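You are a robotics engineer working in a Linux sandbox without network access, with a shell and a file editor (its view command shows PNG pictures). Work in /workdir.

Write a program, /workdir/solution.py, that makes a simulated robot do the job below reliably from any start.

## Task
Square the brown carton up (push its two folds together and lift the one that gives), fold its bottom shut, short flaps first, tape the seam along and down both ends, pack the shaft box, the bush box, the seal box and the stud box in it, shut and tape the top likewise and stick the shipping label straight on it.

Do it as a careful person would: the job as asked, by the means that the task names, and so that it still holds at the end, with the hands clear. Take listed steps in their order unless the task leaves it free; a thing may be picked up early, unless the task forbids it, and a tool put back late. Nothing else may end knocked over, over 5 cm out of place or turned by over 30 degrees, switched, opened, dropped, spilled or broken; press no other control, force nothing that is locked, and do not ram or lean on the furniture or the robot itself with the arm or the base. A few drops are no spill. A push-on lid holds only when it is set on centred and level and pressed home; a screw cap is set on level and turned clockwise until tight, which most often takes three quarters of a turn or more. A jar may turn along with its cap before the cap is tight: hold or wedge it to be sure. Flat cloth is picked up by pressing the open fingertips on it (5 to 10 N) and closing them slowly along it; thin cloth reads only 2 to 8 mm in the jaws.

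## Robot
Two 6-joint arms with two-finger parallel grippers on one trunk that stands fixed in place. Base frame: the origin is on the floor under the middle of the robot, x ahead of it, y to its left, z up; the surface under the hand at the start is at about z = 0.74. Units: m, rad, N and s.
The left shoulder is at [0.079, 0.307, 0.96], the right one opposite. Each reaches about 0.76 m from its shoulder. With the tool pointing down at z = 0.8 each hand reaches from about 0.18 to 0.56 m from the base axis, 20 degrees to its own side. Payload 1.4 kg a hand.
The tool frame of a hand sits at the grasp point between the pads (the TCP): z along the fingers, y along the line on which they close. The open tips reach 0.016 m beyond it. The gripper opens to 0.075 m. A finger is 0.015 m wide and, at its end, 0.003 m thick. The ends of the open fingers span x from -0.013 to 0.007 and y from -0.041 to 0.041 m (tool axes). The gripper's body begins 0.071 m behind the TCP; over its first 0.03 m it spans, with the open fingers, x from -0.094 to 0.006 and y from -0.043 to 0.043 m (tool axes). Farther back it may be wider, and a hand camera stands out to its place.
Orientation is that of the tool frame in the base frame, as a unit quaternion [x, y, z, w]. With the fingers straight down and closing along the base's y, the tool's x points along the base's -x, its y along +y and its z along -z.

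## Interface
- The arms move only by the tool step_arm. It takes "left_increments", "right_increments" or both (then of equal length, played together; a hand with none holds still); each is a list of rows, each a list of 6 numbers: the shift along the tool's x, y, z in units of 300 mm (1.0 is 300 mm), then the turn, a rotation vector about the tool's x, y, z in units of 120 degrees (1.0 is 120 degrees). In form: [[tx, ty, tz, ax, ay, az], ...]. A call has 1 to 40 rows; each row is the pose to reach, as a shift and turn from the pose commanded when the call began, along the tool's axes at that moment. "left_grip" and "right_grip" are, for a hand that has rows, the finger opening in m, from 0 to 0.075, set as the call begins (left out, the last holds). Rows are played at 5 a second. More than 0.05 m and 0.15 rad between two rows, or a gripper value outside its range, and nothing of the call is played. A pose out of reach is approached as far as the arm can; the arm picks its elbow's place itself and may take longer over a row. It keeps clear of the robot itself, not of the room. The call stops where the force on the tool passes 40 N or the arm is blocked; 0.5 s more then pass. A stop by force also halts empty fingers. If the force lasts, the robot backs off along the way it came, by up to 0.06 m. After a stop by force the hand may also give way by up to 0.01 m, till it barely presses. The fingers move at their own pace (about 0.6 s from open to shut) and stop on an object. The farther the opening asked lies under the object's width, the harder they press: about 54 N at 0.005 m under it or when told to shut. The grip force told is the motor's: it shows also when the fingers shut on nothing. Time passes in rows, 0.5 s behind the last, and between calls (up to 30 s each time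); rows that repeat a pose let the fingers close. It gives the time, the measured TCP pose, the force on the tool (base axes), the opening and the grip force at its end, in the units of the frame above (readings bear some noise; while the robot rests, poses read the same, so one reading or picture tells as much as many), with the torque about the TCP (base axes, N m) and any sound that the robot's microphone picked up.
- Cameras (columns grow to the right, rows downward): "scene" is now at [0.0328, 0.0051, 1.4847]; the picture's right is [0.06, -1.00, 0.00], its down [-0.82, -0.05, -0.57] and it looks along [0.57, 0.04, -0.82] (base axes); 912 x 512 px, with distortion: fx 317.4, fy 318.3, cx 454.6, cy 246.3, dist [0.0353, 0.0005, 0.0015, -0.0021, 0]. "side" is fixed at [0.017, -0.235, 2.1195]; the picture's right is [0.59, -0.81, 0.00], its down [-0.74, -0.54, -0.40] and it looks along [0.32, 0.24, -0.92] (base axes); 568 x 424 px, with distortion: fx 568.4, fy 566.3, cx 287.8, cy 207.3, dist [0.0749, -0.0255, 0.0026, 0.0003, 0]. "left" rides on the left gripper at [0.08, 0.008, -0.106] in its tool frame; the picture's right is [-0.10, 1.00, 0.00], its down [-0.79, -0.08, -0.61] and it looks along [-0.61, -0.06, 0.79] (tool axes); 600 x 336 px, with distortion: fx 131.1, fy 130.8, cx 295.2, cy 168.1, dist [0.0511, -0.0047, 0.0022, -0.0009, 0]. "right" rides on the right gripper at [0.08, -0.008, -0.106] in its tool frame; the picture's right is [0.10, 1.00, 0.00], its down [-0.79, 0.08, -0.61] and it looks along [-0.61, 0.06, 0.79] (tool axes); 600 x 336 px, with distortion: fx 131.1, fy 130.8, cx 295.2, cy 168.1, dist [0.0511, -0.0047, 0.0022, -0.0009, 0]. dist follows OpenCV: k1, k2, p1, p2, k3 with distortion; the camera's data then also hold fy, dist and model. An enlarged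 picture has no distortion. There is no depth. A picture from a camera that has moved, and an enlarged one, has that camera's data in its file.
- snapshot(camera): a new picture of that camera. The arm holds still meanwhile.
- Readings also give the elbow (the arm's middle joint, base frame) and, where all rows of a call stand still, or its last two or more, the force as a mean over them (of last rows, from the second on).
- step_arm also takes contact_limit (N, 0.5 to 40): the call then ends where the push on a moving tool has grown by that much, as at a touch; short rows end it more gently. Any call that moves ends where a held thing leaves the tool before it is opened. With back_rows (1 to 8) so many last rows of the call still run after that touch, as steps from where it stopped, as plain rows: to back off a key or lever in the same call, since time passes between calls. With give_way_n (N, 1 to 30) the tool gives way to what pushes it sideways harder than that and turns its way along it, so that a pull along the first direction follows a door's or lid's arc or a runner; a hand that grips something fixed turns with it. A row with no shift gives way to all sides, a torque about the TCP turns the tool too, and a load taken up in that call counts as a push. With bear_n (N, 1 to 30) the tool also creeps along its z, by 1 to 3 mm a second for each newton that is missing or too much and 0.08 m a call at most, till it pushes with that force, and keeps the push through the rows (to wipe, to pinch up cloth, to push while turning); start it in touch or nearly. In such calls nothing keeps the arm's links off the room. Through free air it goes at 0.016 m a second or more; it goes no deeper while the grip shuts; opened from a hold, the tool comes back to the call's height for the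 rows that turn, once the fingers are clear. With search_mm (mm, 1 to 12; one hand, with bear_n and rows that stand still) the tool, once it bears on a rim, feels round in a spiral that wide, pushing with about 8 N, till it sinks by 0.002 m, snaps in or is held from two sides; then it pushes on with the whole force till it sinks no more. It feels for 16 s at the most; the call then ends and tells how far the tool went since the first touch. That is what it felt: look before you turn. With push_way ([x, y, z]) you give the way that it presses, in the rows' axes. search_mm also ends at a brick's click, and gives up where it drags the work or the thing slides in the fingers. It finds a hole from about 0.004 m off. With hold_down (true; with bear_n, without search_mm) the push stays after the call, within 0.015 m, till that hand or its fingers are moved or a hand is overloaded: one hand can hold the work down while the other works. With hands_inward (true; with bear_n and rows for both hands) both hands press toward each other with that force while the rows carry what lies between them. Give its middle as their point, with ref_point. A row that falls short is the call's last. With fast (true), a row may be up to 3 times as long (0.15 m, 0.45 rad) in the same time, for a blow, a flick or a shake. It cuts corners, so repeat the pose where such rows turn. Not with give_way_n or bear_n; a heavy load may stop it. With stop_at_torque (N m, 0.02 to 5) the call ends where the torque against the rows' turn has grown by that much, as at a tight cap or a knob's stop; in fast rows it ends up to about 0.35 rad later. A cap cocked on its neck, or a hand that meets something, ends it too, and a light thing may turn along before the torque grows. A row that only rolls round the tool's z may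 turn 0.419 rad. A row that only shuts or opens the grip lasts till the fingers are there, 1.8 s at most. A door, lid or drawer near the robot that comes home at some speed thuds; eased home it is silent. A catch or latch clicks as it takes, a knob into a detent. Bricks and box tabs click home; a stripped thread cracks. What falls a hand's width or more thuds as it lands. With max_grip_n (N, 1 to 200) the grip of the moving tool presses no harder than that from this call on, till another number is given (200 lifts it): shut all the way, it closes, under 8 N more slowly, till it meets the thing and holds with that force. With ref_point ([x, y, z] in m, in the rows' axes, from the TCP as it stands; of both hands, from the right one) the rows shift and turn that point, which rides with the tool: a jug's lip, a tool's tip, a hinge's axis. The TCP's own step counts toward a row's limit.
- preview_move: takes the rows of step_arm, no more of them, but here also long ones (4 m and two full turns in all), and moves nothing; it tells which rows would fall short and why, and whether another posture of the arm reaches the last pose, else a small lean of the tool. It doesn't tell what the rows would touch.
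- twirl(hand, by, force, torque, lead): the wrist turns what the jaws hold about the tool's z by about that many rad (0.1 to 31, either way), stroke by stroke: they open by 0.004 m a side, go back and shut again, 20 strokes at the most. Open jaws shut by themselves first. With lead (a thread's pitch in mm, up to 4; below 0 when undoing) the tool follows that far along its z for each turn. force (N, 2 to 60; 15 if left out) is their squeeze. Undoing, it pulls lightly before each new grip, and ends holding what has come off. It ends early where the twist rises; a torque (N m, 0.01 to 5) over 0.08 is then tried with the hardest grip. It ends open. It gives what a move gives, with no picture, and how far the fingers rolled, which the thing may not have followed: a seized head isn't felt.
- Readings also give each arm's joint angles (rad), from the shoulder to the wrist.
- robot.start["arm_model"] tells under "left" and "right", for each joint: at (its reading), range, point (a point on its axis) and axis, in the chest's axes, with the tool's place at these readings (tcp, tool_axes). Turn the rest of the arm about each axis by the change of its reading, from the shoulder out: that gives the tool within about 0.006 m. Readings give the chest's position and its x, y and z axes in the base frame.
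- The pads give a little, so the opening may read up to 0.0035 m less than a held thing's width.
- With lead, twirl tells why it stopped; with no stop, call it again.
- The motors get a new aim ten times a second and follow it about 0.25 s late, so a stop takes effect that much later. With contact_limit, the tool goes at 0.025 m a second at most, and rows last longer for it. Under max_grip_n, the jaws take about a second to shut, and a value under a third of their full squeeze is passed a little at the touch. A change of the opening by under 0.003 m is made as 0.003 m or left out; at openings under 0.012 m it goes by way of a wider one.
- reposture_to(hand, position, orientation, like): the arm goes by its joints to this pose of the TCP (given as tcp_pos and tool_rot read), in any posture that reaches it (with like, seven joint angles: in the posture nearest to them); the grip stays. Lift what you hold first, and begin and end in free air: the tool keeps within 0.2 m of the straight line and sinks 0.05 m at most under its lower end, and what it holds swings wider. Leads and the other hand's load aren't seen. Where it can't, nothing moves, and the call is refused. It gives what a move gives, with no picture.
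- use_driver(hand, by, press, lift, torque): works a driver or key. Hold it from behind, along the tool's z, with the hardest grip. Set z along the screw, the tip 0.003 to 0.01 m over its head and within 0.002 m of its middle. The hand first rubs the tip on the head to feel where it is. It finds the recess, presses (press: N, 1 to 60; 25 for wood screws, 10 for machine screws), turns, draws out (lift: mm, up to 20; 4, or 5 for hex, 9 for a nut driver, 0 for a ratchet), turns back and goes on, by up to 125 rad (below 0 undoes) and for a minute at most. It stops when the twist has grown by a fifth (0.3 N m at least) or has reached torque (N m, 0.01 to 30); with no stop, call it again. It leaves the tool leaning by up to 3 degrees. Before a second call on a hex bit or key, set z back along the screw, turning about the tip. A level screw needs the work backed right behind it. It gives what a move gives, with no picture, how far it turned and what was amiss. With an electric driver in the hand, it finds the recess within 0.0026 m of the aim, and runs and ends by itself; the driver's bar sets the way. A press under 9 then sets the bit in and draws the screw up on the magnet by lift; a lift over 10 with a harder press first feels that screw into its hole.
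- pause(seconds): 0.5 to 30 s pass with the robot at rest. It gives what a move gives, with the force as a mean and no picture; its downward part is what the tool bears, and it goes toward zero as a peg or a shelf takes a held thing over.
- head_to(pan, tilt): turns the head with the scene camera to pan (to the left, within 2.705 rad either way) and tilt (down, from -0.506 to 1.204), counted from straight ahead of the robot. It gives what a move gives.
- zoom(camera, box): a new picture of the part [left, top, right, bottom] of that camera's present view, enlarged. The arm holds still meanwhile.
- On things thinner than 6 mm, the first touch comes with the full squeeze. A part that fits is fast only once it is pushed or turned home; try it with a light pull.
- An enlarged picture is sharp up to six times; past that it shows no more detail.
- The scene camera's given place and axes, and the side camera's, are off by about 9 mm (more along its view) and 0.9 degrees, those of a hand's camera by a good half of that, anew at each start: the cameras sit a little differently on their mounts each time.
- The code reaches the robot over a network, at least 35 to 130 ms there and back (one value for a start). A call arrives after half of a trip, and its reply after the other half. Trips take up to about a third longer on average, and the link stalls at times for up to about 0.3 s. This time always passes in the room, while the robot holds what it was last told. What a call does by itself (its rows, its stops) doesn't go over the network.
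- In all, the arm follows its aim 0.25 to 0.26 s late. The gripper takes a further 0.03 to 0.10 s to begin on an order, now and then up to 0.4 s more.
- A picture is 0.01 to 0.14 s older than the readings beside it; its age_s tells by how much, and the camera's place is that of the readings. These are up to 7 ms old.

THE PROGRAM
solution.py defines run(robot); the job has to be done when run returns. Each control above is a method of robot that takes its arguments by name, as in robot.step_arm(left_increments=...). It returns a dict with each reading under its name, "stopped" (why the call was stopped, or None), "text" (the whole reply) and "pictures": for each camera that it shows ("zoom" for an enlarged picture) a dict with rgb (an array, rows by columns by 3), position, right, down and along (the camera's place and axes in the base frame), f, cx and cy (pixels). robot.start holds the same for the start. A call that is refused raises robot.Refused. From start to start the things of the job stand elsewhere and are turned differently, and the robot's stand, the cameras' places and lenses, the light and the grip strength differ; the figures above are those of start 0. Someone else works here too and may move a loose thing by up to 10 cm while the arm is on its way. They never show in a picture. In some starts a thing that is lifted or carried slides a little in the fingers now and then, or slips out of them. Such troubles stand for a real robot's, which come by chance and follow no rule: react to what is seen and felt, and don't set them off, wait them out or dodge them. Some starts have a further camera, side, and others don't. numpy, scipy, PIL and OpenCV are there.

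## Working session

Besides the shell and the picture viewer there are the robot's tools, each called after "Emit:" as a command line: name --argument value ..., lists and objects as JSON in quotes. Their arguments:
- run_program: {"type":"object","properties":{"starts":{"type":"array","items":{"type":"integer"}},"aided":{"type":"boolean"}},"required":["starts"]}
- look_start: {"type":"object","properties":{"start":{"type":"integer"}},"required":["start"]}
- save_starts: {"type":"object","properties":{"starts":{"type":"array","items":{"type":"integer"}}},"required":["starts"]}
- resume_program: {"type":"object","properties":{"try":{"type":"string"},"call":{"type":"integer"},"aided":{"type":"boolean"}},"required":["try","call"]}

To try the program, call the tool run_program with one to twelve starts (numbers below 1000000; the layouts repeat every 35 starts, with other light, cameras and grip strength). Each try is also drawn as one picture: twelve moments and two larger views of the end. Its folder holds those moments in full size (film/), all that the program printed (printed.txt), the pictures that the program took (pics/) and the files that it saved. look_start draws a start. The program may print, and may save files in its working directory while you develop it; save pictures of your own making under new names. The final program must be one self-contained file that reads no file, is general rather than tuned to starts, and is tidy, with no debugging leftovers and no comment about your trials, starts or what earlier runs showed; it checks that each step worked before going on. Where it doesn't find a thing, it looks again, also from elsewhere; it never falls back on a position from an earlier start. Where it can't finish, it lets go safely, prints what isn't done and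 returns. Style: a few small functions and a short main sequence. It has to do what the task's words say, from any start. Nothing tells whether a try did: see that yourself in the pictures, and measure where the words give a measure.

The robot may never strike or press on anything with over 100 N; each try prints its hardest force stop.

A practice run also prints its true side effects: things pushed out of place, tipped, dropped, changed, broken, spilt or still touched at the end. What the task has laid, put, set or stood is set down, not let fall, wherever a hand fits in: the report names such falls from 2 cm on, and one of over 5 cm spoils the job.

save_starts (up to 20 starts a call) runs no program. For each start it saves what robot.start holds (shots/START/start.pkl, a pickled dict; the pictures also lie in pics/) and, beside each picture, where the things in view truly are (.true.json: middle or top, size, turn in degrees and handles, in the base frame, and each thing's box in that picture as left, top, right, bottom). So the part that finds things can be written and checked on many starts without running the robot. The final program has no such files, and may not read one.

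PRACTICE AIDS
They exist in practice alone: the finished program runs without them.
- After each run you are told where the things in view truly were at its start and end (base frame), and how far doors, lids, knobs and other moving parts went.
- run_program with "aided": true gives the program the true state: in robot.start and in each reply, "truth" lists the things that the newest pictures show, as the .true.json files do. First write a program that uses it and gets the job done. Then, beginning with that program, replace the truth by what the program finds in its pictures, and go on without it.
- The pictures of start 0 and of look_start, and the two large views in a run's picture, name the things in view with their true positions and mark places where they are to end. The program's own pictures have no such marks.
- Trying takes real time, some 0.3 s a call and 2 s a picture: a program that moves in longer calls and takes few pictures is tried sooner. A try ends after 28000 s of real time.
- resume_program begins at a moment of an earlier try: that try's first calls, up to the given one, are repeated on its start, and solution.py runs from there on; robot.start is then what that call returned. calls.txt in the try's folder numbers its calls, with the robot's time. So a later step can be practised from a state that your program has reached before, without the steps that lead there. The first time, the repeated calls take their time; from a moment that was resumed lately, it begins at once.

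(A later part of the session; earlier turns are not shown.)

```bash
cd /workdir; cat > tools_ov.py <<'E'
import json,pickle,glob
for s in range(35):
    th={}
    for f in glob.glob(f'shots/{s}/pics/*.true.json'):
        for t in json.load(open(f))['things']: th[t['name']]=t
    st=pickle.load(open(f'shots/{s}/start.pkl','rb'))
    print('==',s, list(st['pictures']), st['chest position'], st['left_tcp_pos'], st['right_tcp_pos'], st['head pan, tilt'])
    for n in ['brown carton','brown carton inside','brown carton back wall','brown carton left wall','red tape gun','shipping label','shaft box','bush box','seal box','stud box']:
        t=th.get(n)
        if t: print('  ',n, t.get('centre',t.get('top')), t.get('size'), t.get('yaw'), t.get('handles',''), t.get('now',''), t.get('pivot',''))
    print('   other', [n for n in th if not n.startswith('brown carton') and n not in ['red tape gun','shipping label','shaft box','bush box','seal box','stud box']])
E
python3 tools_ov.py
```

```text
== 0 ['scene', 'right', 'left', 'side'] [0.0, -0.0, 0.96] [0.2748, 0.4044, 1.0016] [0.2734, 0.0221, 0.9641] [0.065, 0.967]
   brown carton [0.417, 0.197, 0.742] [0.24, 0.101, 0.004] -67.0   
   brown carton inside [0.376, 0.18, 0.828] [0.228, 0.158] -67.0   
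   brown carton back wall [0.482, 0.04, 0.752] None None  178.0 [0.528, -0.071, 0.75]
   brown carton left wall [0.403, 0.229, 0.749] None None  2.0 [0.436, 0.151, 0.75]
   red tape gun [0.501, -0.158, 0.769] [0.307, 0.125, 0.058] 14.0 [[0.414, -0.197, 0.769]]  
   shipping label [0.44, -0.34, 0.815] [0.076, 0.114, 0.0] -119.0   
   shaft box [0.715, 0.474, 0.765] [0.096, 0.052, 0.05] -147.0   
   bush box [0.51, 0.473, 0.757] [0.072, 0.046, 0.034] -128.0   
   seal box [0.417, 0.452, 0.753] [0.056, 0.05, 0.026] 148.0   
   stud box [0.338, 0.418, 0.754] [0.084, 0.032, 0.028] -80.0   
   other []
== 1 ['scene', 'right', 'left', 'side'] [0.0001, -0.0001, 0.9599] [0.3214, 0.2319, 0.9631] [0.3104, -0.1165, 0.9633] [-0.194, 0.892]
   brown carton inside [0.418, 0.046, 0.828] [0.228, 0.158] -92.0   
   brown carton back wall [0.457, -0.125, 0.752] None None  178.0 [0.453, -0.245, 0.75]
   brown carton left wall [0.464, 0.08, 0.749] None None  2.0 [0.461, -0.005, 0.75]
   red tape gun [0.53, -0.33, 0.769] [0.307, 0.125, 0.058] 7.0 [[0.439, -0.359, 0.769]]  
   shipping label [0.54, -0.516, 0.815] [0.076, 0.114, 0.0] -76.0   
   shaft box [0.628, 0.256, 0.765] [0.096, 0.052, 0.05] 17.0   
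   bush box [0.725, 0.146, 0.757] [0.072, 0.046, 0.034] -41.0   
   seal box [0.431, 0.351, 0.753] [0.056, 0.05, 0.026] 72.0   
   stud box [0.412, 0.238, 0.754] [0.084, 0.032, 0.028] 120.0   
   other []
== 2 ['scene', 'right', 'left', 'side'] [0.0, -0.0001, 0.9602] [0.3131, 0.2988, 0.9638] [0.2696, -0.0471, 0.9632] [-0.119, 1.042]
   brown carton inside [0.415, 0.095, 0.828] [0.228, 0.158] -90.0   
   brown carton back wall [0.46, -0.075, 0.752] None None  178.0 [0.46, -0.195, 0.75]
   brown carton left wall [0.46, 0.13, 0.749] None None  2.0 [0.46, 0.045, 0.75]
   red tape gun [0.479, -0.301, 0.769] [0.307, 0.125, 0.058] 2.0 [[0.386, -0.321, 0.769]]  
   shipping label [0.415, -0.46, 0.815] [0.076, 0.114, 0.0] -90.0   
   shaft box [0.681, 0.296, 0.765] [0.096, 0.052, 0.05] 139.0   
   bush box [0.307, 0.292, 0.757] [0.072, 0.046, 0.034] 116.0   
   seal box [0.398, 0.308, 0.753] [0.056, 0.05, 0.026] 94.0   
   stud box [0.508, 0.398, 0.754] [0.084, 0.032, 0.028] -13.0   
   other []
== 3 ['scene', 'right', 'left', 'side'] [0.0001, -0.0, 0.9599] [0.1908, 0.5254, 0.9629] [0.2722, -0.0114, 0.963] [0.0, 1.012]
   brown carton [0.436, 0.145, 0.742] [0.24, 0.101, 0.004] -78.0   
   brown carton inside [0.392, 0.136, 0.828] [0.228, 0.158] -78.0   
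   brown carton back wall [0.471, -0.021, 0.752] None None  178.0 [0.496, -0.138, 0.75]
   brown carton left wall [0.428, 0.18, 0.749] None None  2.0 [0.446, 0.097, 0.75]
   red tape gun [0.466, -0.233, 0.769] [0.307, 0.125, 0.058] 4.0 [[0.374, -0.256, 0.769]]  
   shipping label [0.476, -0.45, 0.815] [0.076, 0.114, 0.0] -97.0   
   shaft box [0.618, 0.419, 0.765] [0.096, 0.052, 0.05] 118.0   
   bush box [0.628, 0.264, 0.757] [0.072, 0.046, 0.034] 91.0   
   seal box [0.397, 0.472, 0.753] [0.056, 0.05, 0.026] -53.0   
   stud box [0.478, 0.339, 0.754] [0.084, 0.032, 0.028] -141.0   
   other []
== 4 ['scene', 'right', 'left', 'side'] [-0.0, 0.0001, 0.96] [0.3368, 0.3208, 0.9636] [0.2706, -0.0319, 0.9634] [-0.04, 1.066]
   brown carton [0.364, 0.099, 0.742] [0.24, 0.101, 0.004] -76.0   
   brown carton inside [0.321, 0.087, 0.828] [0.228, 0.158] -76.0   
   brown carton back wall [0.407, -0.066, 0.752] None None  178.0 [0.436, -0.182, 0.75]
   brown carton left wall [0.356, 0.133, 0.749] None None  2.0 [0.377, 0.05, 0.75]
   red tape gun [0.438, -0.275, 0.769] [0.307, 0.125, 0.058] 6.0 [[0.348, -0.302, 0.769]]  
   shipping label [0.494, -0.478, 0.815] [0.076, 0.114, 0.0] -66.0   
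   shaft box [0.514, 0.372, 0.765] [0.096, 0.052, 0.05] -15.0   
   bush box [0.507, 0.277, 0.757] [0.072, 0.046, 0.034] 166.0   
   seal box [0.411, 0.342, 0.753] [0.056, 0.05, 0.026] -103.0   
   stud box [0.318, 0.376, 0.754] [0.084, 0.032, 0.028] -145.0   
   other []
== 5 ['scene', 'right', 'left', 'side'] [-0.0001, 0.0001, 0.96] [0.1963, 0.5219, 0.9951] [0.2726, -0.0093, 0.9635] [0.03, 1.007]
   brown carton [0.436, 0.133, 0.742] [0.24, 0.101, 0.004] -77.0   
   brown carton inside [0.393, 0.122, 0.828] [0.228, 0.158] -77.0   
   brown carton back wall [0.475, -0.032, 0.752] None None  178.0 [0.503, -0.149, 0.75]
   brown carton left wall [0.428, 0.167, 0.749] None None  2.0 [0.448, 0.084, 0.75]
   red tape gun [0.56, -0.25, 0.769] [0.307, 0.125, 0.058] 4.0 [[0.468, -0.274, 0.769]]  
   shipping label [0.394, -0.433, 0.815] [0.076, 0.114, 0.0] -63.0   
   shaft box [0.657, 0.217, 0.765] [0.096, 0.052, 0.05] 71.0   
   bush box [0.472, 0.366, 0.757] [0.072, 0.046, 0.034] 55.0   
   seal box [0.587, 0.42, 0.753] [0.056, 0.05, 0.026] -35.0   
   stud box [0.366, 0.35, 0.754] [0.084, 0.032, 0.028] -140.0   
   other []
== 6 ['scene', 'right', 'left', 'side'] [0.0001, 0.0001, 0.96] [0.2821, 0.3549, 0.9631] [0.2723, 0.0123, 0.9634] [-0.054, 1.155]
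   brown carton inside [0.32, 0.234, 0.828] [0.228, 0.158] -105.0   
   brown carton back wall [0.32, 0.058, 0.752] None None  178.0 [0.29, -0.058, 0.75]
   brown carton left wall [0.372, 0.257, 0.749] None None  2.0 [0.35, 0.174, 0.75]
   red tape gun [0.462, -0.2, 0.769] [0.307, 0.125, 0.058] 8.0 [[0.372, -0.23, 0.769]]  
   shipping label [0.304, -0.387, 0.815] [0.076, 0.114, 0.0] -68.0   
   shaft box [0.479, 0.432, 0.765] [0.096, 0.052, 0.05] -83.0   
   bush box [0.274, 0.5, 0.757] [0.072, 0.046, 0.034] 47.0   
   seal box [0.569, 0.23, 0.753] [0.056, 0.05, 0.026] -88.0   
   stud box [0.194, 0.22, 0.754] [0.084, 0.032, 0.028] -98.0   
   other ['label feeder']
== 7 ['scene', 'right', 'left', 'side'] [0.0, 0.0, 0.9599] [0.2388, 0.4914, 0.9629] [0.263, -0.0705, 1.0128] [-0.183, 1.065]
   brown carton [0.46, 0.045, 0.742] [0.24, 0.101, 0.004] -90.0   
   brown carton inside [0.415, 0.045, 0.828] [0.228, 0.158] -90.0   
   brown carton back wall [0.46, -0.125, 0.752] None None  178.0 [0.46, -0.245, 0.75]
   brown carton left wall [0.46, 0.08, 0.749] None None  2.0 [0.46, -0.005, 0.75]
   red tape gun [0.479, -0.351, 0.769] [0.307, 0.125, 0.058] 2.0 [[0.386, -0.371, 0.769]]  
   shipping label [0.415, -0.51, 0.815] [0.076, 0.114, 0.0] -90.0   
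   shaft box [0.678, 0.203, 0.765] [0.096, 0.052, 0.05] 60.0   
   bush box [0.505, 0.25, 0.757] [0.072, 0.046, 0.034] -94.0   
   seal box [0.633, 0.313, 0.753] [0.056, 0.05, 0.026] -129.0   
   stud box [0.291, 0.172, 0.754] [0.084, 0.032, 0.028] 96.0   
   other []
== 8 ['scene', 'right', 'left', 'side'] [-0.0, 0.0001, 0.9601] [0.2684, 0.2894, 1.0183] [0.3104, -0.3661, 0.9608] [0.03, 1.012]
   brown carton inside [0.415, 0.195, 0.828] [0.228, 0.158] -90.0   
   brown carton back wall [0.46, 0.025, 0.752] None None  178.0 [0.46, -0.095, 0.75]
   brown carton left wall [0.46, 0.23, 0.749] None None  2.0 [0.46, 0.145, 0.75]
   red tape gun [0.479, -0.201, 0.769] [0.307, 0.125, 0.058] 2.0 [[0.386, -0.222, 0.769]]  
   shipping label [0.415, -0.36, 0.815] [0.076, 0.114, 0.0] -90.0   
   shaft box [0.653, 0.43, 0.765] [0.096, 0.052, 0.05] -118.0   
   bush box [0.531, 0.497, 0.757] [0.072, 0.046, 0.034] 56.0   
   seal box [0.632, 0.137, 0.753] [0.056, 0.05, 0.026] 178.0   
   stud box [0.337, 0.442, 0.754] [0.084, 0.032, 0.028] 111.0   
   other ['label feeder']
== 9 ['scene', 'right', 'left', 'side'] [-0.0001, -0.0002, 0.9599] [0.325, 0.2785, 0.9629] [0.2664, -0.057, 0.9639] [0.007, 1.025]
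   brown carton inside [0.365, 0.095, 0.828] [0.228, 0.158] -90.0   
   brown carton back wall [0.41, -0.075, 0.752] None None  178.0 [0.41, -0.195, 0.75]
   brown carton left wall [0.41, 0.13, 0.749] None None  2.0 [0.41, 0.045, 0.75]
   red tape gun [0.429, -0.301, 0.769] [0.307, 0.125, 0.058] 2.0 [[0.336, -0.321, 0.769]]  
   shipping label [0.365, -0.46, 0.815] [0.076, 0.114, 0.0] -90.0   
   shaft box [0.573, 0.331, 0.765] [0.096, 0.052, 0.05] -140.0   
   bush box [0.603, 0.073, 0.757] [0.072, 0.046, 0.034] 77.0   
   seal box [0.3, 0.406, 0.753] [0.056, 0.05, 0.026] 66.0   
   stud box [0.365, 0.259, 0.754] [0.084, 0.032, 0.028] -13.0   
   other []
== 10 ['scene', 'right', 'left', 'side'] [0.0, 0.0001, 0.9599] [0.2621, 0.2931, 1.0131] [0.2748, 0.0055, 0.9629] [0.042, 0.902]
   brown carton inside [0.465, 0.145, 0.828] [0.228, 0.158] -90.0   
   brown carton back wall [0.51, -0.025, 0.752] None None  178.0 [0.51, -0.145, 0.75]
   brown carton left wall [0.51, 0.18, 0.749] None None  2.0 [0.51, 0.095, 0.75]
   red tape gun [0.529, -0.251, 0.769] [0.307, 0.125, 0.058] 2.0 [[0.436, -0.272, 0.769]]  
   shipping label [0.465, -0.41, 0.815] [0.076, 0.114, 0.0] -90.0   
   shaft box [0.731, 0.395, 0.765] [0.096, 0.052, 0.05] 176.0   
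   bush box [0.737, 0.312, 0.757] [0.072, 0.046, 0.034] 103.0   
   seal box [0.561, 0.39, 0.753] [0.056, 0.05, 0.026] 114.0   
   stud box [0.436, 0.453, 0.754] [0.084, 0.032, 0.028] 9.0   
   other []
== 11 ['scene', 'right', 'left', 'side'] [0.0, 0.0001, 0.9602] [0.342, 0.31, 0.9629] [0.2704, -0.035, 0.9637] [-0.134, 1.073]
   brown carton [0.363, 0.133, 0.742] [0.24, 0.101, 0.004] -58.0   
   brown carton inside [0.325, 0.109, 0.828] [0.228, 0.158] -58.0   
   brown carton back wall [0.453, -0.011, 0.752] None None  178.0 [0.517, -0.113, 0.75]
   brown carton left wall [0.345, 0.163, 0.749] None None  2.0 [0.39, 0.091, 0.75]
   red tape gun [0.494, -0.277, 0.769] [0.307, 0.125, 0.058] 5.0 [[0.402, -0.303, 0.769]]  
   shipping label [0.335, -0.469, 0.815] [0.076, 0.114, 0.0] -75.0   
   shaft box [0.6, 0.187, 0.765] [0.096, 0.052, 0.05] 116.0   
   bush box [0.647, 0.368, 0.757] [0.072, 0.046, 0.034] 72.0   
   seal box [0.29, 0.354, 0.753] [0.056, 0.05, 0.026] 21.0   
   stud box [0.392, 0.362, 0.754] [0.084, 0.032, 0.028] -43.0   
   other []
== 12 ['scene', 'right', 'left', 'side'] [-0.0001, -0.0001, 0.96] [0.159, 0.5419, 0.963] [0.2718, 0.0319, 0.9851] [0.063, 1.105]
   brown carton [0.311, 0.217, 0.742] [0.24, 0.101, 0.004] -80.0   
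   brown carton inside [0.267, 0.209, 0.828] [0.228, 0.158] -80.0   
   brown carton back wall [0.342, 0.05, 0.752] None None  178.0 [0.363, -0.068, 0.75]
   brown carton left wall [0.305, 0.251, 0.749] None None  2.0 [0.32, 0.168, 0.75]
   red tape gun [0.474, -0.167, 0.769] [0.307, 0.125, 0.058] -9.0 [[0.379, -0.169, 0.769]]  
   shipping label [0.262, -0.372, 0.815] [0.076, 0.114, 0.0] -124.0   
   shaft box [0.474, 0.52, 0.765] [0.096, 0.052, 0.05] -86.0   
   bush box [0.369, 0.443, 0.757] [0.072, 0.046, 0.034] 36.0   
   seal box [0.507, 0.32, 0.753] [0.056, 0.05, 0.026] 73.0   
   stud box [0.241, 0.468, 0.754] [0.084, 0.032, 0.028] -80.0   
   other []
== 13 ['scene', 'right', 'left', 'side'] [0.0002, -0.0002, 0.9599] [0.1664, 0.5417, 0.9887] [0.2696, 0.0354, 0.9631] [-0.086, 0.956]
   brown carton inside [0.462, 0.208, 0.828] [0.228, 0.158] -101.0   
   brown carton back wall [0.472, 0.033, 0.752] None None  178.0 [0.448, -0.085, 0.75]
   brown carton left wall [0.512, 0.234, 0.749] None None  2.0 [0.495, 0.15, 0.75]
   red tape gun [0.589, -0.171, 0.769] [0.307, 0.125, 0.058] -4.0 [[0.495, -0.181, 0.769]]  
   shipping label [0.556, -0.361, 0.815] [0.076, 0.114, 0.0] -67.0   
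   shaft box [0.656, 0.513, 0.765] [0.096, 0.052, 0.05] 125.0   
   bush box [0.523, 0.437, 0.757] [0.072, 0.046, 0.034] 7.0   
   seal box [0.404, 0.417, 0.753] [0.056, 0.05, 0.026] 19.0   
   stud box [0.49, 0.528, 0.754] [0.084, 0.032, 0.028] 126.0   
   other []
== 14 ['scene', 'right', 'left', 'side'] [-0.0, 0.0001, 0.9601] [0.3054, 0.407, 0.9934] [0.2707, 0.0425, 0.9629] [0.094, 1.114]
   brown carton inside [0.401, 0.21, 0.828] [0.228, 0.158] -117.0   
   brown carton back wall [0.363, 0.039, 0.752] None None  178.0 [0.307, -0.068, 0.75]
   brown carton left wall [0.457, 0.221, 0.749] None None  2.0 [0.418, 0.145, 0.75]
   red tape gun [0.444, -0.16, 0.769] [0.307, 0.125, 0.058] -6.0 [[0.349, -0.167, 0.769]]  
   shipping label [0.299, -0.366, 0.815] [0.076, 0.114, 0.0] -81.0   
   shaft box [0.576, 0.382, 0.765] [0.096, 0.052, 0.05] -171.0   
   bush box [0.375, 0.497, 0.757] [0.072, 0.046, 0.034] 113.0   
   seal box [0.524, 0.498, 0.753] [0.056, 0.05, 0.026] -69.0   
   stud box [0.381, 0.392, 0.754] [0.084, 0.032, 0.028] -59.0   
   other ['label feeder']
== 15 ['scene', 'right', 'left', 'side'] [-0.0, 0.0001, 0.96] [0.2995, 0.3881, 0.9632] [0.2711, 0.0275, 0.963] [0.377, 1.105]
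   brown carton inside [0.365, 0.245, 0.828] [0.228, 0.158] -90.0   
   brown carton back wall [0.41, 0.075, 0.752] None None  178.0 [0.41, -0.045, 0.75]
   brown carton left wall [0.41, 0.28, 0.749] None None  2.0 [0.41, 0.195, 0.75]
   red tape gun [0.429, -0.151, 0.769] [0.307, 0.125, 0.058] 2.0 [[0.336, -0.172, 0.769]]  
   shipping label [0.365, -0.31, 0.815] [0.076, 0.114, 0.0] -90.0   
   shaft box [0.595, 0.473, 0.765] [0.096, 0.052, 0.05] -133.0   
   bush box [0.411, 0.516, 0.757] [0.072, 0.046, 0.034] -74.0   
   seal box [0.301, 0.45, 0.753] [0.056, 0.05, 0.026] -110.0   
   stud box [0.303, 0.558, 0.754] [0.084, 0.032, 0.028] -137.0   
   other ['label feeder']
== 16 ['scene', 'right', 'left', 'side'] [-0.0001, -0.0001, 0.96] [0.2292, 0.4992, 1.0111] [0.2639, -0.0754, 0.9854] [-0.117, 1.143]
   brown carton [0.344, 0.043, 0.742] [0.24, 0.101, 0.004] -69.0   
   brown carton inside [0.302, 0.027, 0.828] [0.228, 0.158] -69.0   
   brown carton back wall [0.405, -0.116, 0.752] None None  178.0 [0.447, -0.228, 0.75]
   brown carton left wall [0.332, 0.076, 0.749] None None  2.0 [0.362, -0.003, 0.75]
   red tape gun [0.354, -0.371, 0.769] [0.307, 0.125, 0.058] 7.0 [[0.263, -0.399, 0.769]]  
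   shipping label [0.417, -0.543, 0.815] [0.076, 0.114, 0.0] -97.0   
   shaft box [0.575, 0.201, 0.765] [0.096, 0.052, 0.05] 25.0   
   bush box [0.47, 0.261, 0.757] [0.072, 0.046, 0.034] 101.0   
   seal box [0.345, 0.26, 0.753] [0.056, 0.05, 0.026] 28.0   
   stud box [0.352, 0.373, 0.754] [0.084, 0.032, 0.028] 11.0   
   other []
== 17 ['scene', 'right', 'left', 'side'] [-0.0001, 0.0, 0.9599] [0.1968, 0.5274, 0.9638] [0.2741, 0.0086, 0.9636] [-0.044, 1.038]
   brown carton inside [0.439, 0.118, 0.828] [0.228, 0.158] -74.0   
   brown carton back wall [0.529, -0.033, 0.752] None None  178.0 [0.563, -0.149, 0.75]
   brown carton left wall [0.472, 0.164, 0.749] None None  2.0 [0.496, 0.082, 0.75]
   shipping label [0.49, -0.463, 0.815] [0.076, 0.114, 0.0] -71.0   
   shaft box [0.651, 0.368, 0.765] [0.096, 0.052, 0.05] 110.0   
   bush box [0.532, 0.386, 0.757] [0.072, 0.046, 0.034] -13.0   
   seal box [0.431, 0.497, 0.753] [0.056, 0.05, 0.026] 56.0   
   stud box [0.415, 0.353, 0.754] [0.084, 0.032, 0.028] -141.0   
   other []
== 18 ['scene', 'right', 'left', 'side'] [-0.0, 0.0, 0.96] [0.2899, 0.3307, 0.9632] [0.2725, 0.01, 0.9633] [0.133, 1.04]
   brown carton inside [0.315, 0.145, 0.828] [0.228, 0.158] -90.0   
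   brown carton back wall [0.36, -0.025, 0.752] None None  178.0 [0.36, -0.145, 0.75]
   brown carton left wall [0.36, 0.18, 0.749] None None  2.0 [0.36, 0.095, 0.75]
   red tape gun [0.379, -0.251, 0.769] [0.307, 0.125, 0.058] 2.0 [[0.286, -0.271, 0.769]]  
   shipping label [0.315, -0.41, 0.815] [0.076, 0.114, 0.0] -90.0   
   shaft box [0.563, 0.183, 0.765] [0.096, 0.052, 0.05] -11.0   
   bush box [0.574, 0.326, 0.757] [0.072, 0.046, 0.034] -44.0   
   seal box [0.405, 0.442, 0.753] [0.056, 0.05, 0.026] -8.0   
   stud box [0.222, 0.323, 0.754] [0.084, 0.032, 0.028] 86.0   
   other []
== 19 ['scene', 'right', 'left', 'side'] [0.0, -0.0, 0.9601] [0.21, 0.5149, 0.9633] [0.2666, -0.0622, 0.9633] [0.079, 1.127]
   brown carton [0.409, 0.086, 0.742] [0.24, 0.101, 0.004] -83.0   
   brown carton inside [0.364, 0.08, 0.828] [0.228, 0.158] -83.0   
   brown carton back wall [0.43, -0.083, 0.752] None None  178.0 [0.444, -0.202, 0.75]
   brown carton left wall [0.404, 0.12, 0.749] None None  2.0 [0.415, 0.036, 0.75]
   red tape gun [0.41, -0.273, 0.769] [0.307, 0.125, 0.058] -10.0 [[0.315, -0.273, 0.769]]  
   shipping label [0.495, -0.45, 0.815] [0.076, 0.114, 0.0] -90.0   
   shaft box [0.605, 0.214, 0.765] [0.096, 0.052, 0.05] 2.0   
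   bush box [0.577, 0.379, 0.757] [0.072, 0.046, 0.034] -39.0   
   seal box [0.347, 0.277, 0.753] [0.056, 0.05, 0.026] -97.0   
   stud box [0.424, 0.415, 0.754] [0.084, 0.032, 0.028] -112.0   
   other []
== 20 ['scene', 'right', 'left', 'side'] [-0.0, 0.0001, 0.9599] [0.2504, 0.3072, 1.0077] [0.2713, 0.0286, 0.9629] [-0.024, 0.963]
   brown carton inside [0.446, 0.18, 0.828] [0.228, 0.158] -105.0   
   brown carton back wall [0.444, 0.005, 0.752] None None  178.0 [0.413, -0.111, 0.75]
   brown carton left wall [0.498, 0.202, 0.749] None None  2.0 [0.476, 0.12, 0.75]
   red tape gun [0.484, -0.245, 0.769] [0.307, 0.125, 0.058] -3.0 [[0.39, -0.258, 0.769]]  
   shipping label [0.432, -0.416, 0.815] [0.076, 0.114, 0.0] -88.0   
   shaft box [0.662, 0.332, 0.765] [0.096, 0.052, 0.05] -92.0   
   bush box [0.472, 0.372, 0.757] [0.072, 0.046, 0.034] 138.0   
   seal box [0.538, 0.471, 0.753] [0.056, 0.05, 0.026] -96.0   
   stud box [0.341, 0.444, 0.754] [0.084, 0.032, 0.028] -84.0   
   other []
== 21 ['scene', 'right', 'left', 'side'] [0.0003, 0.0, 0.96] [0.2723, 0.2881, 0.9837] [0.2714, -0.036, 0.9629] [-0.115, 0.934]
   brown carton inside [0.471, 0.165, 0.828] [0.228, 0.158] -82.0   
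   brown carton back wall [0.538, 0.003, 0.752] None None  178.0 [0.555, -0.116, 0.75]
   brown carton left wall [0.51, 0.206, 0.749] None None  2.0 [0.522, 0.122, 0.75]
   shipping label [0.56, -0.446, 0.815] [0.076, 0.114, 0.0] -57.0   
   shaft box [0.704, 0.321, 0.765] [0.096, 0.052, 0.05] -123.0   
   bush box [0.666, 0.451, 0.757] [0.072, 0.046, 0.034] -71.0   
   seal box [0.546, 0.38, 0.753] [0.056, 0.05, 0.026] -107.0   
   stud box [0.427, 0.393, 0.754] [0.084, 0.032, 0.028] 20.0   
   other []
== 22 ['scene', 'right', 'left', 'side'] [0.0, 0.0001, 0.9601] [0.3106, 0.2492, 0.9639] [0.2701, -0.0472, 0.9931] [-0.15, 0.946]
   brown carton inside [0.365, 0.095, 0.828] [0.228, 0.158] -90.0   
   brown carton back wall [0.41, -0.075, 0.752] None None  178.0 [0.41, -0.195, 0.75]
   brown carton left wall [0.41, 0.13, 0.749] None None  2.0 [0.41, 0.045, 0.75]
   red tape gun [0.429, -0.301, 0.769] [0.307, 0.125, 0.058] 2.0 [[0.336, -0.321, 0.769]]  
   shipping label [0.365, -0.46, 0.815] [0.076, 0.114, 0.0] -90.0   
   shaft box [0.412, 0.265, 0.765] [0.096, 0.052, 0.05] -9.0   
   bush box [0.634, 0.266, 0.757] [0.072, 0.046, 0.034] 50.0   
   seal box [0.383, 0.4, 0.753] [0.056, 0.05, 0.026] 90.0   
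   stud box [0.264, 0.348, 0.754] [0.084, 0.032, 0.028] -89.0   
   other []
== 23 ['scene', 'right', 'left', 'side'] [0.0, -0.0001, 0.9601] [0.1963, 0.6259, 0.965] [0.2718, 0.0212, 0.9633] [0.36, 1.082]
   brown carton inside [0.498, 0.216, 0.828] [0.228, 0.158] -88.0   
   brown carton back wall [0.55, 0.048, 0.752] None None  178.0 [0.555, -0.072, 0.75]
   brown carton left wall [0.542, 0.253, 0.749] None None  2.0 [0.545, 0.168, 0.75]
   red tape gun [0.584, -0.148, 0.769] [0.307, 0.125, 0.058] -3.0 [[0.49, -0.16, 0.769]]  
   shipping label [0.497, -0.318, 0.815] [0.076, 0.114, 0.0] -102.0   
   shaft box [0.738, 0.358, 0.765] [0.096, 0.052, 0.05] 59.0   
   bush box [0.527, 0.435, 0.757] [0.072, 0.046, 0.034] 54.0   
   seal box [0.382, 0.57, 0.753] [0.056, 0.05, 0.026] -56.0   
   stud box [0.497, 0.543, 0.754] [0.084, 0.032, 0.028] 106.0   
   other []
== 24 ['scene', 'right', 'left', 'side'] [0.0001, 0.0, 0.96] [0.1746, 0.5295, 0.9634] [0.2704, -0.0052, 0.9876] [-0.129, 1.201]
   brown carton [0.36, 0.145, 0.742] [0.24, 0.101, 0.004] -90.0   
   brown carton inside [0.315, 0.145, 0.828] [0.228, 0.158] -90.0   
   brown carton back wall [0.36, -0.025, 0.752] None None  178.0 [0.36, -0.145, 0.75]
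   brown carton left wall [0.36, 0.18, 0.749] None None  2.0 [0.36, 0.095, 0.75]
   red tape gun [0.379, -0.251, 0.769] [0.307, 0.125, 0.058] 2.0 [[0.286, -0.272, 0.769]]  
   shipping label [0.315, -0.41, 0.815] [0.076, 0.114, 0.0] -90.0   
   shaft box [0.559, 0.278, 0.765] [0.096, 0.052, 0.05] 6.0   
   bush box [0.427, 0.412, 0.757] [0.072, 0.046, 0.034] -168.0   
   seal box [0.391, 0.337, 0.753] [0.056, 0.05, 0.026] -13.0   
   stud box [0.198, 0.256, 0.754] [0.084, 0.032, 0.028] 95.0   
   other []
== 25 ['scene', 'right', 'left', 'side'] [0.0002, 0.0001, 0.96] [0.1783, 0.5291, 0.965] [0.2743, -0.0189, 0.9648] [-0.159, 0.995]
   brown carton [0.394, 0.114, 0.742] [0.24, 0.101, 0.004] -89.0   
   brown carton inside [0.35, 0.113, 0.828] [0.228, 0.158] -89.0   
   brown carton back wall [0.398, -0.056, 0.752] None None  178.0 [0.401, -0.176, 0.75]
   brown carton left wall [0.393, 0.149, 0.749] None None  2.0 [0.395, 0.064, 0.75]
   red tape gun [0.444, -0.251, 0.769] [0.307, 0.125, 0.058] 19.0 [[0.362, -0.298, 0.769]]  
   shipping label [0.344, -0.486, 0.815] [0.076, 0.114, 0.0] -102.0   
   shaft box [0.53, 0.38, 0.765] [0.096, 0.052, 0.05] 103.0   
   bush box [0.416, 0.335, 0.757] [0.072, 0.046, 0.034] 81.0   
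   seal box [0.228, 0.384, 0.753] [0.056, 0.05, 0.026] -143.0   
   stud box [0.368, 0.455, 0.754] [0.084, 0.032, 0.028] -50.0   
   other []
== 26 ['scene', 'right', 'left', 'side'] [-0.0001, -0.0002, 0.9602] [0.2943, 0.319, 0.9648] [0.2723, 0.0003, 0.9634] [0.056, 0.951]
   brown carton inside [0.49, 0.142, 0.828] [0.228, 0.158] -94.0   
   brown carton back wall [0.522, -0.03, 0.752] None None  178.0 [0.513, -0.15, 0.75]
   brown carton left wall [0.537, 0.174, 0.749] None None  2.0 [0.531, 0.089, 0.75]
   red tape gun [0.545, -0.218, 0.769] [0.307, 0.125, 0.058] 2.0 [[0.452, -0.239, 0.769]]  
   shipping label [0.576, -0.399, 0.815] [0.076, 0.114, 0.0] -98.0   
   shaft box [0.72, 0.479, 0.765] [0.096, 0.052, 0.05] -133.0   
   bush box [0.503, 0.427, 0.757] [0.072, 0.046, 0.034] 168.0   
   seal box [0.584, 0.345, 0.753] [0.056, 0.05, 0.026] -91.0   
   stud box [0.428, 0.355, 0.754] [0.084, 0.032, 0.028] 12.0   
   other []
== 27 ['scene', 'right', 'left', 'side'] [-0.0001, -0.0002, 0.9602] [0.2933, 0.3879, 0.9645] [0.2716, 0.024, 0.9645] [0.122, 0.967]
   brown carton inside [0.45, 0.185, 0.828] [0.228, 0.158] -100.0   
   brown carton back wall [0.466, 0.01, 0.752] None None  178.0 [0.446, -0.108, 0.75]
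   brown carton left wall [0.499, 0.213, 0.749] None None  2.0 [0.485, 0.129, 0.75]
   red tape gun [0.504, -0.187, 0.769] [0.307, 0.125, 0.058] -4.0 [[0.41, -0.198, 0.769]]  
   shipping label [0.448, -0.386, 0.815] [0.076, 0.114, 0.0] -121.0   
   shaft box [0.393, 0.534, 0.765] [0.096, 0.052, 0.05] 113.0   
   bush box [0.55, 0.394, 0.757] [0.072, 0.046, 0.034] 161.0   
   seal box [0.676, 0.43, 0.753] [0.056, 0.05, 0.026] 67.0   
   stud box [0.338, 0.366, 0.754] [0.084, 0.032, 0.028] -103.0   
   other []
== 28 ['scene', 'right', 'left', 'side'] [0.0001, -0.0, 0.9601] [0.2636, 0.355, 1.0] [0.3136, -0.3516, 0.9607] [0.056, 1.038]
   brown carton inside [0.365, 0.195, 0.828] [0.228, 0.158] -90.0   
   brown carton left wall [0.41, 0.23, 0.749] None None  2.0 [0.41, 0.145, 0.75]
   red tape gun [0.429, -0.201, 0.769] [0.307, 0.125, 0.058] 2.0 [[0.336, -0.222, 0.769]]  
   shipping label [0.365, -0.36, 0.815] [0.076, 0.114, 0.0] -90.0   
   shaft box [0.616, 0.397, 0.765] [0.096, 0.052, 0.05] -120.0   
   bush box [0.611, 0.261, 0.757] [0.072, 0.046, 0.034] 143.0   
   seal box [0.383, 0.426, 0.753] [0.056, 0.05, 0.026] -17.0   
   stud box [0.33, 0.507, 0.754] [0.084, 0.032, 0.028] 176.0   
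   other ['label feeder']
== 29 ['scene', 'right', 'left', 'side'] [0.0001, -0.0, 0.96] [0.2943, 0.2657, 0.9863] [0.2723, -0.0102, 0.9641] [-0.087, 1.047]
   brown carton inside [0.478, 0.095, 0.828] [0.228, 0.158] -87.0   
   brown carton back wall [0.531, -0.073, 0.752] None None  178.0 [0.537, -0.193, 0.75]
   brown carton left wall [0.521, 0.132, 0.749] None None  2.0 [0.525, 0.047, 0.75]
   red tape gun [0.447, -0.27, 0.769] [0.307, 0.125, 0.058] 5.0 [[0.355, -0.296, 0.769]]  
   shipping label [0.395, -0.512, 0.815] [0.076, 0.114, 0.0] -58.0   
   shaft box [0.576, 0.41, 0.765] [0.096, 0.052, 0.05] 103.0   
   bush box [0.566, 0.298, 0.757] [0.072, 0.046, 0.034] -175.0   
   seal box [0.444, 0.366, 0.753] [0.056, 0.05, 0.026] 78.0   
   stud box [0.329, 0.347, 0.754] [0.084, 0.032, 0.028] 72.0   
   other []
== 30 ['scene', 'right', 'left', 'side'] [0.0, 0.0001, 0.96] [0.3243, 0.3059, 0.9641] [0.2697, 0.0356, 0.9641] [-0.075, 1.04]
   brown carton inside [0.384, 0.193, 0.828] [0.228, 0.158] -86.0   
   brown carton back wall [0.44, 0.027, 0.752] None None  178.0 [0.447, -0.093, 0.75]
   brown carton left wall [0.426, 0.231, 0.749] None None  2.0 [0.432, 0.147, 0.75]
   red tape gun [0.519, -0.171, 0.769] [0.307, 0.125, 0.058] -11.0 [[0.424, -0.169, 0.769]]  
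   shipping label [0.457, -0.391, 0.815] [0.076, 0.114, 0.0] -94.0   
   shaft box [0.654, 0.459, 0.765] [0.096, 0.052, 0.05] -24.0   
   bush box [0.478, 0.417, 0.757] [0.072, 0.046, 0.034] 154.0   
   seal box [0.654, 0.271, 0.753] [0.056, 0.05, 0.026] 64.0   
   stud box [0.383, 0.38, 0.754] [0.084, 0.032, 0.028] -67.0   
   other []
== 31 ['scene', 'right', 'left', 'side'] [-0.0001, -0.0001, 0.9601] [0.3107, 0.362, 0.9633] [0.2736, 0.0017, 0.9639] [-0.213, 1.1]
   brown carton [0.357, 0.168, 0.742] [0.24, 0.101, 0.004] -90.0   
   brown carton inside [0.313, 0.167, 0.828] [0.228, 0.158] -90.0   
   brown carton back wall [0.359, -0.002, 0.752] None None  178.0 [0.36, -0.122, 0.75]
   brown carton left wall [0.357, 0.203, 0.749] None None  2.0 [0.358, 0.118, 0.75]
   red tape gun [0.48, -0.273, 0.769] [0.307, 0.125, 0.058] 5.0 [[0.389, -0.298, 0.769]]  
   shipping label [0.3, -0.462, 0.815] [0.076, 0.114, 0.0] -118.0   
   shaft box [0.648, 0.315, 0.765] [0.096, 0.052, 0.05] 13.0   
   bush box [0.5, 0.406, 0.757] [0.072, 0.046, 0.034] 10.0   
   seal box [0.57, 0.203, 0.753] [0.056, 0.05, 0.026] 54.0   
   stud box [0.367, 0.39, 0.754] [0.084, 0.032, 0.028] -4.0   
   other []
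== 32 ['scene', 'right', 'left', 'side'] [-0.0001, -0.0002, 0.9599] [0.2914, 0.386, 1.0296] [0.2727, 0.0037, 0.9641] [0.031, 1.094]
   brown carton inside [0.315, 0.195, 0.828] [0.228, 0.158] -90.0   
   brown carton back wall [0.36, 0.025, 0.752] None None  178.0 [0.36, -0.095, 0.75]
   brown carton left wall [0.36, 0.23, 0.749] None None  2.0 [0.36, 0.145, 0.75]
   red tape gun [0.379, -0.201, 0.769] [0.307, 0.125, 0.058] 2.0 [[0.286, -0.221, 0.769]]  
   shipping label [0.315, -0.36, 0.815] [0.076, 0.114, 0.0] -90.0   
   shaft box [0.541, 0.229, 0.765] [0.096, 0.052, 0.05] 96.0   
   bush box [0.572, 0.427, 0.757] [0.072, 0.046, 0.034] 75.0   
   seal box [0.315, 0.433, 0.753] [0.056, 0.05, 0.026] -105.0   
   stud box [0.237, 0.507, 0.754] [0.084, 0.032, 0.028] -72.0   
   other ['label feeder']
== 33 ['scene', 'right', 'left', 'side'] [-0.0001, -0.0, 0.9601] [0.3231, 0.2845, 0.9629] [0.2703, -0.0384, 0.9636] [-0.035, 1.073]
   brown carton inside [0.473, 0.142, 0.828] [0.228, 0.158] -110.0   
   brown carton back wall [0.457, -0.033, 0.752] None None  178.0 [0.416, -0.146, 0.75]
   brown carton left wall [0.527, 0.16, 0.749] None None  2.0 [0.498, 0.08, 0.75]
   red tape gun [0.436, -0.314, 0.769] [0.307, 0.125, 0.058] 7.0 [[0.345, -0.342, 0.769]]  
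   shipping label [0.454, -0.543, 0.815] [0.076, 0.114, 0.0] -94.0   
   shaft box [0.555, 0.318, 0.765] [0.096, 0.052, 0.05] 157.0   
   bush box [0.264, 0.23, 0.757] [0.072, 0.046, 0.034] 143.0   
   seal box [0.392, 0.317, 0.753] [0.056, 0.05, 0.026] -61.0   
   stud box [0.287, 0.332, 0.754] [0.084, 0.032, 0.028] 115.0   
   other []
== 34 ['scene', 'right', 'left', 'side'] [0.0, -0.0002, 0.9601] [0.1582, 0.5401, 0.9642] [0.2801, 0.029, 0.9874] [0.073, 1.044]
   brown carton inside [0.473, 0.244, 0.828] [0.228, 0.158] -88.0   
   brown carton back wall [0.522, 0.075, 0.752] None None  178.0 [0.525, -0.045, 0.75]
   brown carton left wall [0.516, 0.28, 0.749] None None  2.0 [0.519, 0.195, 0.75]
   red tape gun [0.394, -0.146, 0.769] [0.307, 0.125, 0.058] 0.0 [[0.301, -0.164, 0.769]]  
   shipping label [0.47, -0.333, 0.815] [0.076, 0.114, 0.0] -62.0   
   shaft box [0.573, 0.582, 0.765] [0.096, 0.052, 0.05] 147.0   
   bush box [0.428, 0.486, 0.757] [0.072, 0.046, 0.034] -124.0   
   seal box [0.309, 0.415, 0.753] [0.056, 0.05, 0.026] -13.0   
   stud box [0.33, 0.513, 0.754] [0.084, 0.032, 0.028] 50.0   
   other ['label feeder']
```

```bash
cd /workdir; mkdir -p v; python3 -c "
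from PIL import Image
ims=[Image.open(f'shots/{s}/pics/000_side.png') for s in range(12)]
W=max(i.width for i in ims);H=max(i.height for i in ims)
m=Image.new('RGB',(W*3,H*4))
for k,i in enumerate(ims): m.paste(i,((k%3)*W,(k//3)*H))
m.save('v/m.png'); print([i.size for i in ims])
"
python3 -c "
import json
for s in (6,8,14):
  for f in ('scene','side','left','right'):
    for t in json.load(open(f'/workdir/shots/{s}/pics/000_{f}.true.json'))['things']:
        if 'label' in t['name'] or 'gun' in t['name']: print(s,f,t)
"
```

```text
[(568, 424), (568, 424), (568, 424), (568, 424), (568, 424), (568, 424), (568, 424), (568, 424), (568, 424), (568, 424), (568, 424), (568, 424)]
6 scene {'name': 'shipping label', 'centre': [0.304, -0.387, 0.815], 'size': [0.076, 0.114, 0.0], 'yaw': -68.0, 'tilt': 0, 'foot_top_z': [0.814, 0.816]}
6 scene {'name': 'red tape gun', 'centre': [0.462, -0.2, 0.769], 'size': [0.307, 0.125, 0.058], 'yaw': 8.0, 'tilt': 0, 'foot_top_z': [0.74, 0.798], 'handles': [[0.372, -0.23, 0.769]], 'box': [489, 147, 549, 241]}
6 scene {'name': 'label feeder', 'centre': [0.328, -0.377, 0.777], 'size': [0.12, 0.118, 0.075], 'yaw': -68.0, 'tilt': 0, 'foot_top_z': [0.74, 0.815], 'box': [562, 206, 599, 260]}
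6 side {'name': 'shipping label', 'centre': [0.304, -0.387, 0.815], 'size': [0.076, 0.114, 0.0], 'yaw': -68.0, 'tilt': 0, 'foot_top_z': [0.814, 0.816], 'box': [455, 297, 506, 359]}
6 side {'name': 'red tape gun', 'centre': [0.462, -0.2, 0.769], 'size': [0.307, 0.125, 0.058], 'yaw': 8.0, 'tilt': 0, 'foot_top_z': [0.74, 0.798], 'handles': [[0.372, -0.23, 0.769]], 'box': [374, 168, 442, 247]}
6 side {'name': 'label feeder', 'centre': [0.328, -0.377, 0.777], 'size': [0.12, 0.118, 0.075], 'yaw': -68.0, 'tilt': 0, 'foot_top_z': [0.74, 0.815], 'box': [432, 284, 514, 348]}
6 left {'name': 'shipping label', 'centre': [0.304, -0.387, 0.815], 'size': [0.076, 0.114, 0.0], 'yaw': -68.0, 'tilt': 0, 'foot_top_z': [0.814, 0.816], 'box': [-35, 166, -17, 184]}
6 left {'name': 'red tape gun', 'centre': [0.462, -0.2, 0.769], 'size': [0.307, 0.125, 0.058], 'yaw': 8.0, 'tilt': 0, 'foot_top_z': [0.74, 0.798], 'handles': [[0.372, -0.23, 0.769]], 'box': [26, 143, 162, 228]}
6 left {'name': 'label feeder', 'centre': [0.328, -0.377, 0.777], 'size': [0.12, 0.118, 0.075], 'yaw': -68.0, 'tilt': 0, 'foot_top_z': [0.74, 0.815], 'box': [-35, 123, 47, 187]}
6 right {'name': 'shipping label', 'centre': [0.304, -0.387, 0.815], 'size': [0.076, 0.114, 0.0], 'yaw': -68.0, 'tilt': 0, 'foot_top_z': [0.814, 0.816], 'box': [37, 97, 138, 166]}
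6 right {'name': 'red tape gun', 'centre': [0.462, -0.2, 0.769], 'size': [0.307, 0.125, 0.058], 'yaw': 8.0, 'tilt': 0, 'foot_top_z': [0.74, 0.798], 'handles': [[0.372, -0.23, 0.769]], 'box': [184, 132, 236, 180]}
6 right {'name': 'label feeder', 'centre': [0.328, -0.377, 0.777], 'size': [0.12, 0.118, 0.075], 'yaw': -68.0, 'tilt': 0, 'foot_top_z': [0.74, 0.815], 'box': [52, 103, 182, 177]}
8 scene {'name': 'shipping label', 'centre': [0.415, -0.36, 0.815], 'size': [0.076, 0.114, 0.0], 'yaw': -90.0, 'tilt': 0, 'foot_top_z': [0.814, 0.816], 'box': [610, 245, 660, 294]}
8 scene {'name': 'label feeder', 'centre': [0.441, -0.36, 0.777], 'size': [0.12, 0.118, 0.075], 'yaw': -90.0, 'tilt': 0, 'foot_top_z': [0.74, 0.815], 'box': [588, 234, 663, 295]}
8 scene {'name': 'red tape gun', 'centre': [0.479, -0.201, 0.769], 'size': [0.307, 0.125, 0.058], 'yaw': 2.0, 'tilt': 0, 'foot_top_z': [0.74, 0.798], 'handles': [[0.386, -0.222, 0.769]], 'box': [519, 193, 574, 316]}
8 side {'name': 'shipping label', 'centre': [0.415, -0.36, 0.815], 'size': [0.076, 0.114, 0.0], 'yaw': -90.0, 'tilt': 0, 'foot_top_z': [0.814, 0.816], 'box': [466, 287, 517, 352]}
8 side {'name': 'label feeder', 'centre': [0.441, -0.36, 0.777], 'size': [0.12, 0.118, 0.075], 'yaw': -90.0, 'tilt': 0, 'foot_top_z': [0.74, 0.815], 'box': [449, 272, 528, 342]}
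8 side {'name': 'red tape gun', 'centre': [0.479, -0.201, 0.769], 'size': [0.307, 0.125, 0.058], 'yaw': 2.0, 'tilt': 0, 'foot_top_z': [0.74, 0.798], 'handles': [[0.386, -0.222, 0.769]], 'box': [396, 209, 469, 336]}
8 left {'name': 'shipping label', 'centre': [0.415, -0.36, 0.815], 'size': [0.076, 0.114, 0.0], 'yaw': -90.0, 'tilt': 0, 'foot_top_z': [0.814, 0.816], 'box': [71, 168, 131, 197]}
8 left {'name': 'label feeder', 'centre': [0.441, -0.36, 0.777], 'size': [0.12, 0.118, 0.075], 'yaw': -90.0, 'tilt': 0, 'foot_top_z': [0.74, 0.815], 'box': [77, 162, 161, 202]}
8 left {'name': 'red tape gun', 'centre': [0.479, -0.201, 0.769], 'size': [0.307, 0.125, 0.058], 'yaw': 2.0, 'tilt': 0, 'foot_top_z': [0.74, 0.798], 'handles': [[0.386, -0.222, 0.769]], 'box': [126, 146, 204, 215]}
8 right {'name': 'shipping label', 'centre': [0.415, -0.36, 0.815], 'size': [0.076, 0.114, 0.0], 'yaw': -90.0, 'tilt': 0, 'foot_top_z': [0.814, 0.816], 'box': [284, 140, 320, 181]}
8 right {'name': 'label feeder', 'centre': [0.441, -0.36, 0.777], 'size': [0.12, 0.118, 0.075], 'yaw': -90.0, 'tilt': 0, 'foot_top_z': [0.74, 0.815], 'box': [274, 139, 327, 188]}
8 right {'name': 'red tape gun', 'centre': [0.479, -0.201, 0.769], 'size': [0.307, 0.125, 0.058], 'yaw': 2.0, 'tilt': 0, 'foot_top_z': [0.74, 0.798], 'handles': [[0.386, -0.222, 0.769]], 'box': [323, 120, 375, 211]}
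14 scene {'name': 'shipping label', 'centre': [0.299, -0.366, 0.815], 'size': [0.076, 0.114, 0.0], 'yaw': -81.0, 'tilt': 0, 'foot_top_z': [0.814, 0.816]}
14 scene {'name': 'red tape gun', 'centre': [0.444, -0.16, 0.769], 'size': [0.307, 0.125, 0.058], 'yaw': -6.0, 'tilt': 0, 'foot_top_z': [0.74, 0.798], 'handles': [[0.349, -0.167, 0.769]], 'box': [537, 189, 592, 301]}
14 scene {'name': 'label feeder', 'centre': [0.325, -0.362, 0.777], 'size': [0.12, 0.118, 0.075], 'yaw': -81.0, 'tilt': 0, 'foot_top_z': [0.74, 0.815]}
14 side {'name': 'shipping label', 'centre': [0.299, -0.366, 0.815], 'size': [0.076, 0.114, 0.0], 'yaw': -81.0, 'tilt': 0, 'foot_top_z': [0.814, 0.816], 'box': [472, 249, 520, 305]}
14 side {'name': 'red tape gun', 'centre': [0.444, -0.16, 0.769], 'size': [0.307, 0.125, 0.058], 'yaw': -6.0, 'tilt': 0, 'foot_top_z': [0.74, 0.798], 'handles': [[0.349, -0.167, 0.769]], 'box': [365, 153, 427, 257]}
14 side {'name': 'label feeder', 'centre': [0.325, -0.362, 0.777], 'size': [0.12, 0.118, 0.075], 'yaw': -81.0, 'tilt': 0, 'foot_top_z': [0.74, 0.815], 'box': [448, 236, 525, 292]}
14 left {'name': 'shipping label', 'centre': [0.299, -0.366, 0.815], 'size': [0.076, 0.114, 0.0], 'yaw': -81.0, 'tilt': 0, 'foot_top_z': [0.814, 0.816], 'box': [-35, 144, -15, 158]}
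14 left {'name': 'red tape gun', 'centre': [0.444, -0.16, 0.769], 'size': [0.307, 0.125, 0.058], 'yaw': -6.0, 'tilt': 0, 'foot_top_z': [0.74, 0.798], 'handles': [[0.349, -0.167, 0.769]], 'box': [48, 121, 163, 209]}
14 left {'name': 'label feeder', 'centre': [0.325, -0.362, 0.777], 'size': [0.12, 0.118, 0.075], 'yaw': -81.0, 'tilt': 0, 'foot_top_z': [0.74, 0.815], 'box': [-35, 117, 66, 166]}
14 right {'name': 'shipping label', 'centre': [0.299, -0.366, 0.815], 'size': [0.076, 0.114, 0.0], 'yaw': -81.0, 'tilt': 0, 'foot_top_z': [0.814, 0.816], 'box': [22, 49, 132, 124]}
14 right {'name': 'red tape gun', 'centre': [0.444, -0.16, 0.769], 'size': [0.307, 0.125, 0.058], 'yaw': -6.0, 'tilt': 0, 'foot_top_z': [0.74, 0.798], 'handles': [[0.349, -0.167, 0.769]], 'box': [207, 100, 250, 193]}
14 right {'name': 'label feeder', 'centre': [0.325, -0.362, 0.777], 'size': [0.12, 0.118, 0.075], 'yaw': -81.0, 'tilt': 0, 'foot_top_z': [0.74, 0.815], 'box': [35, 68, 177, 136]}
```

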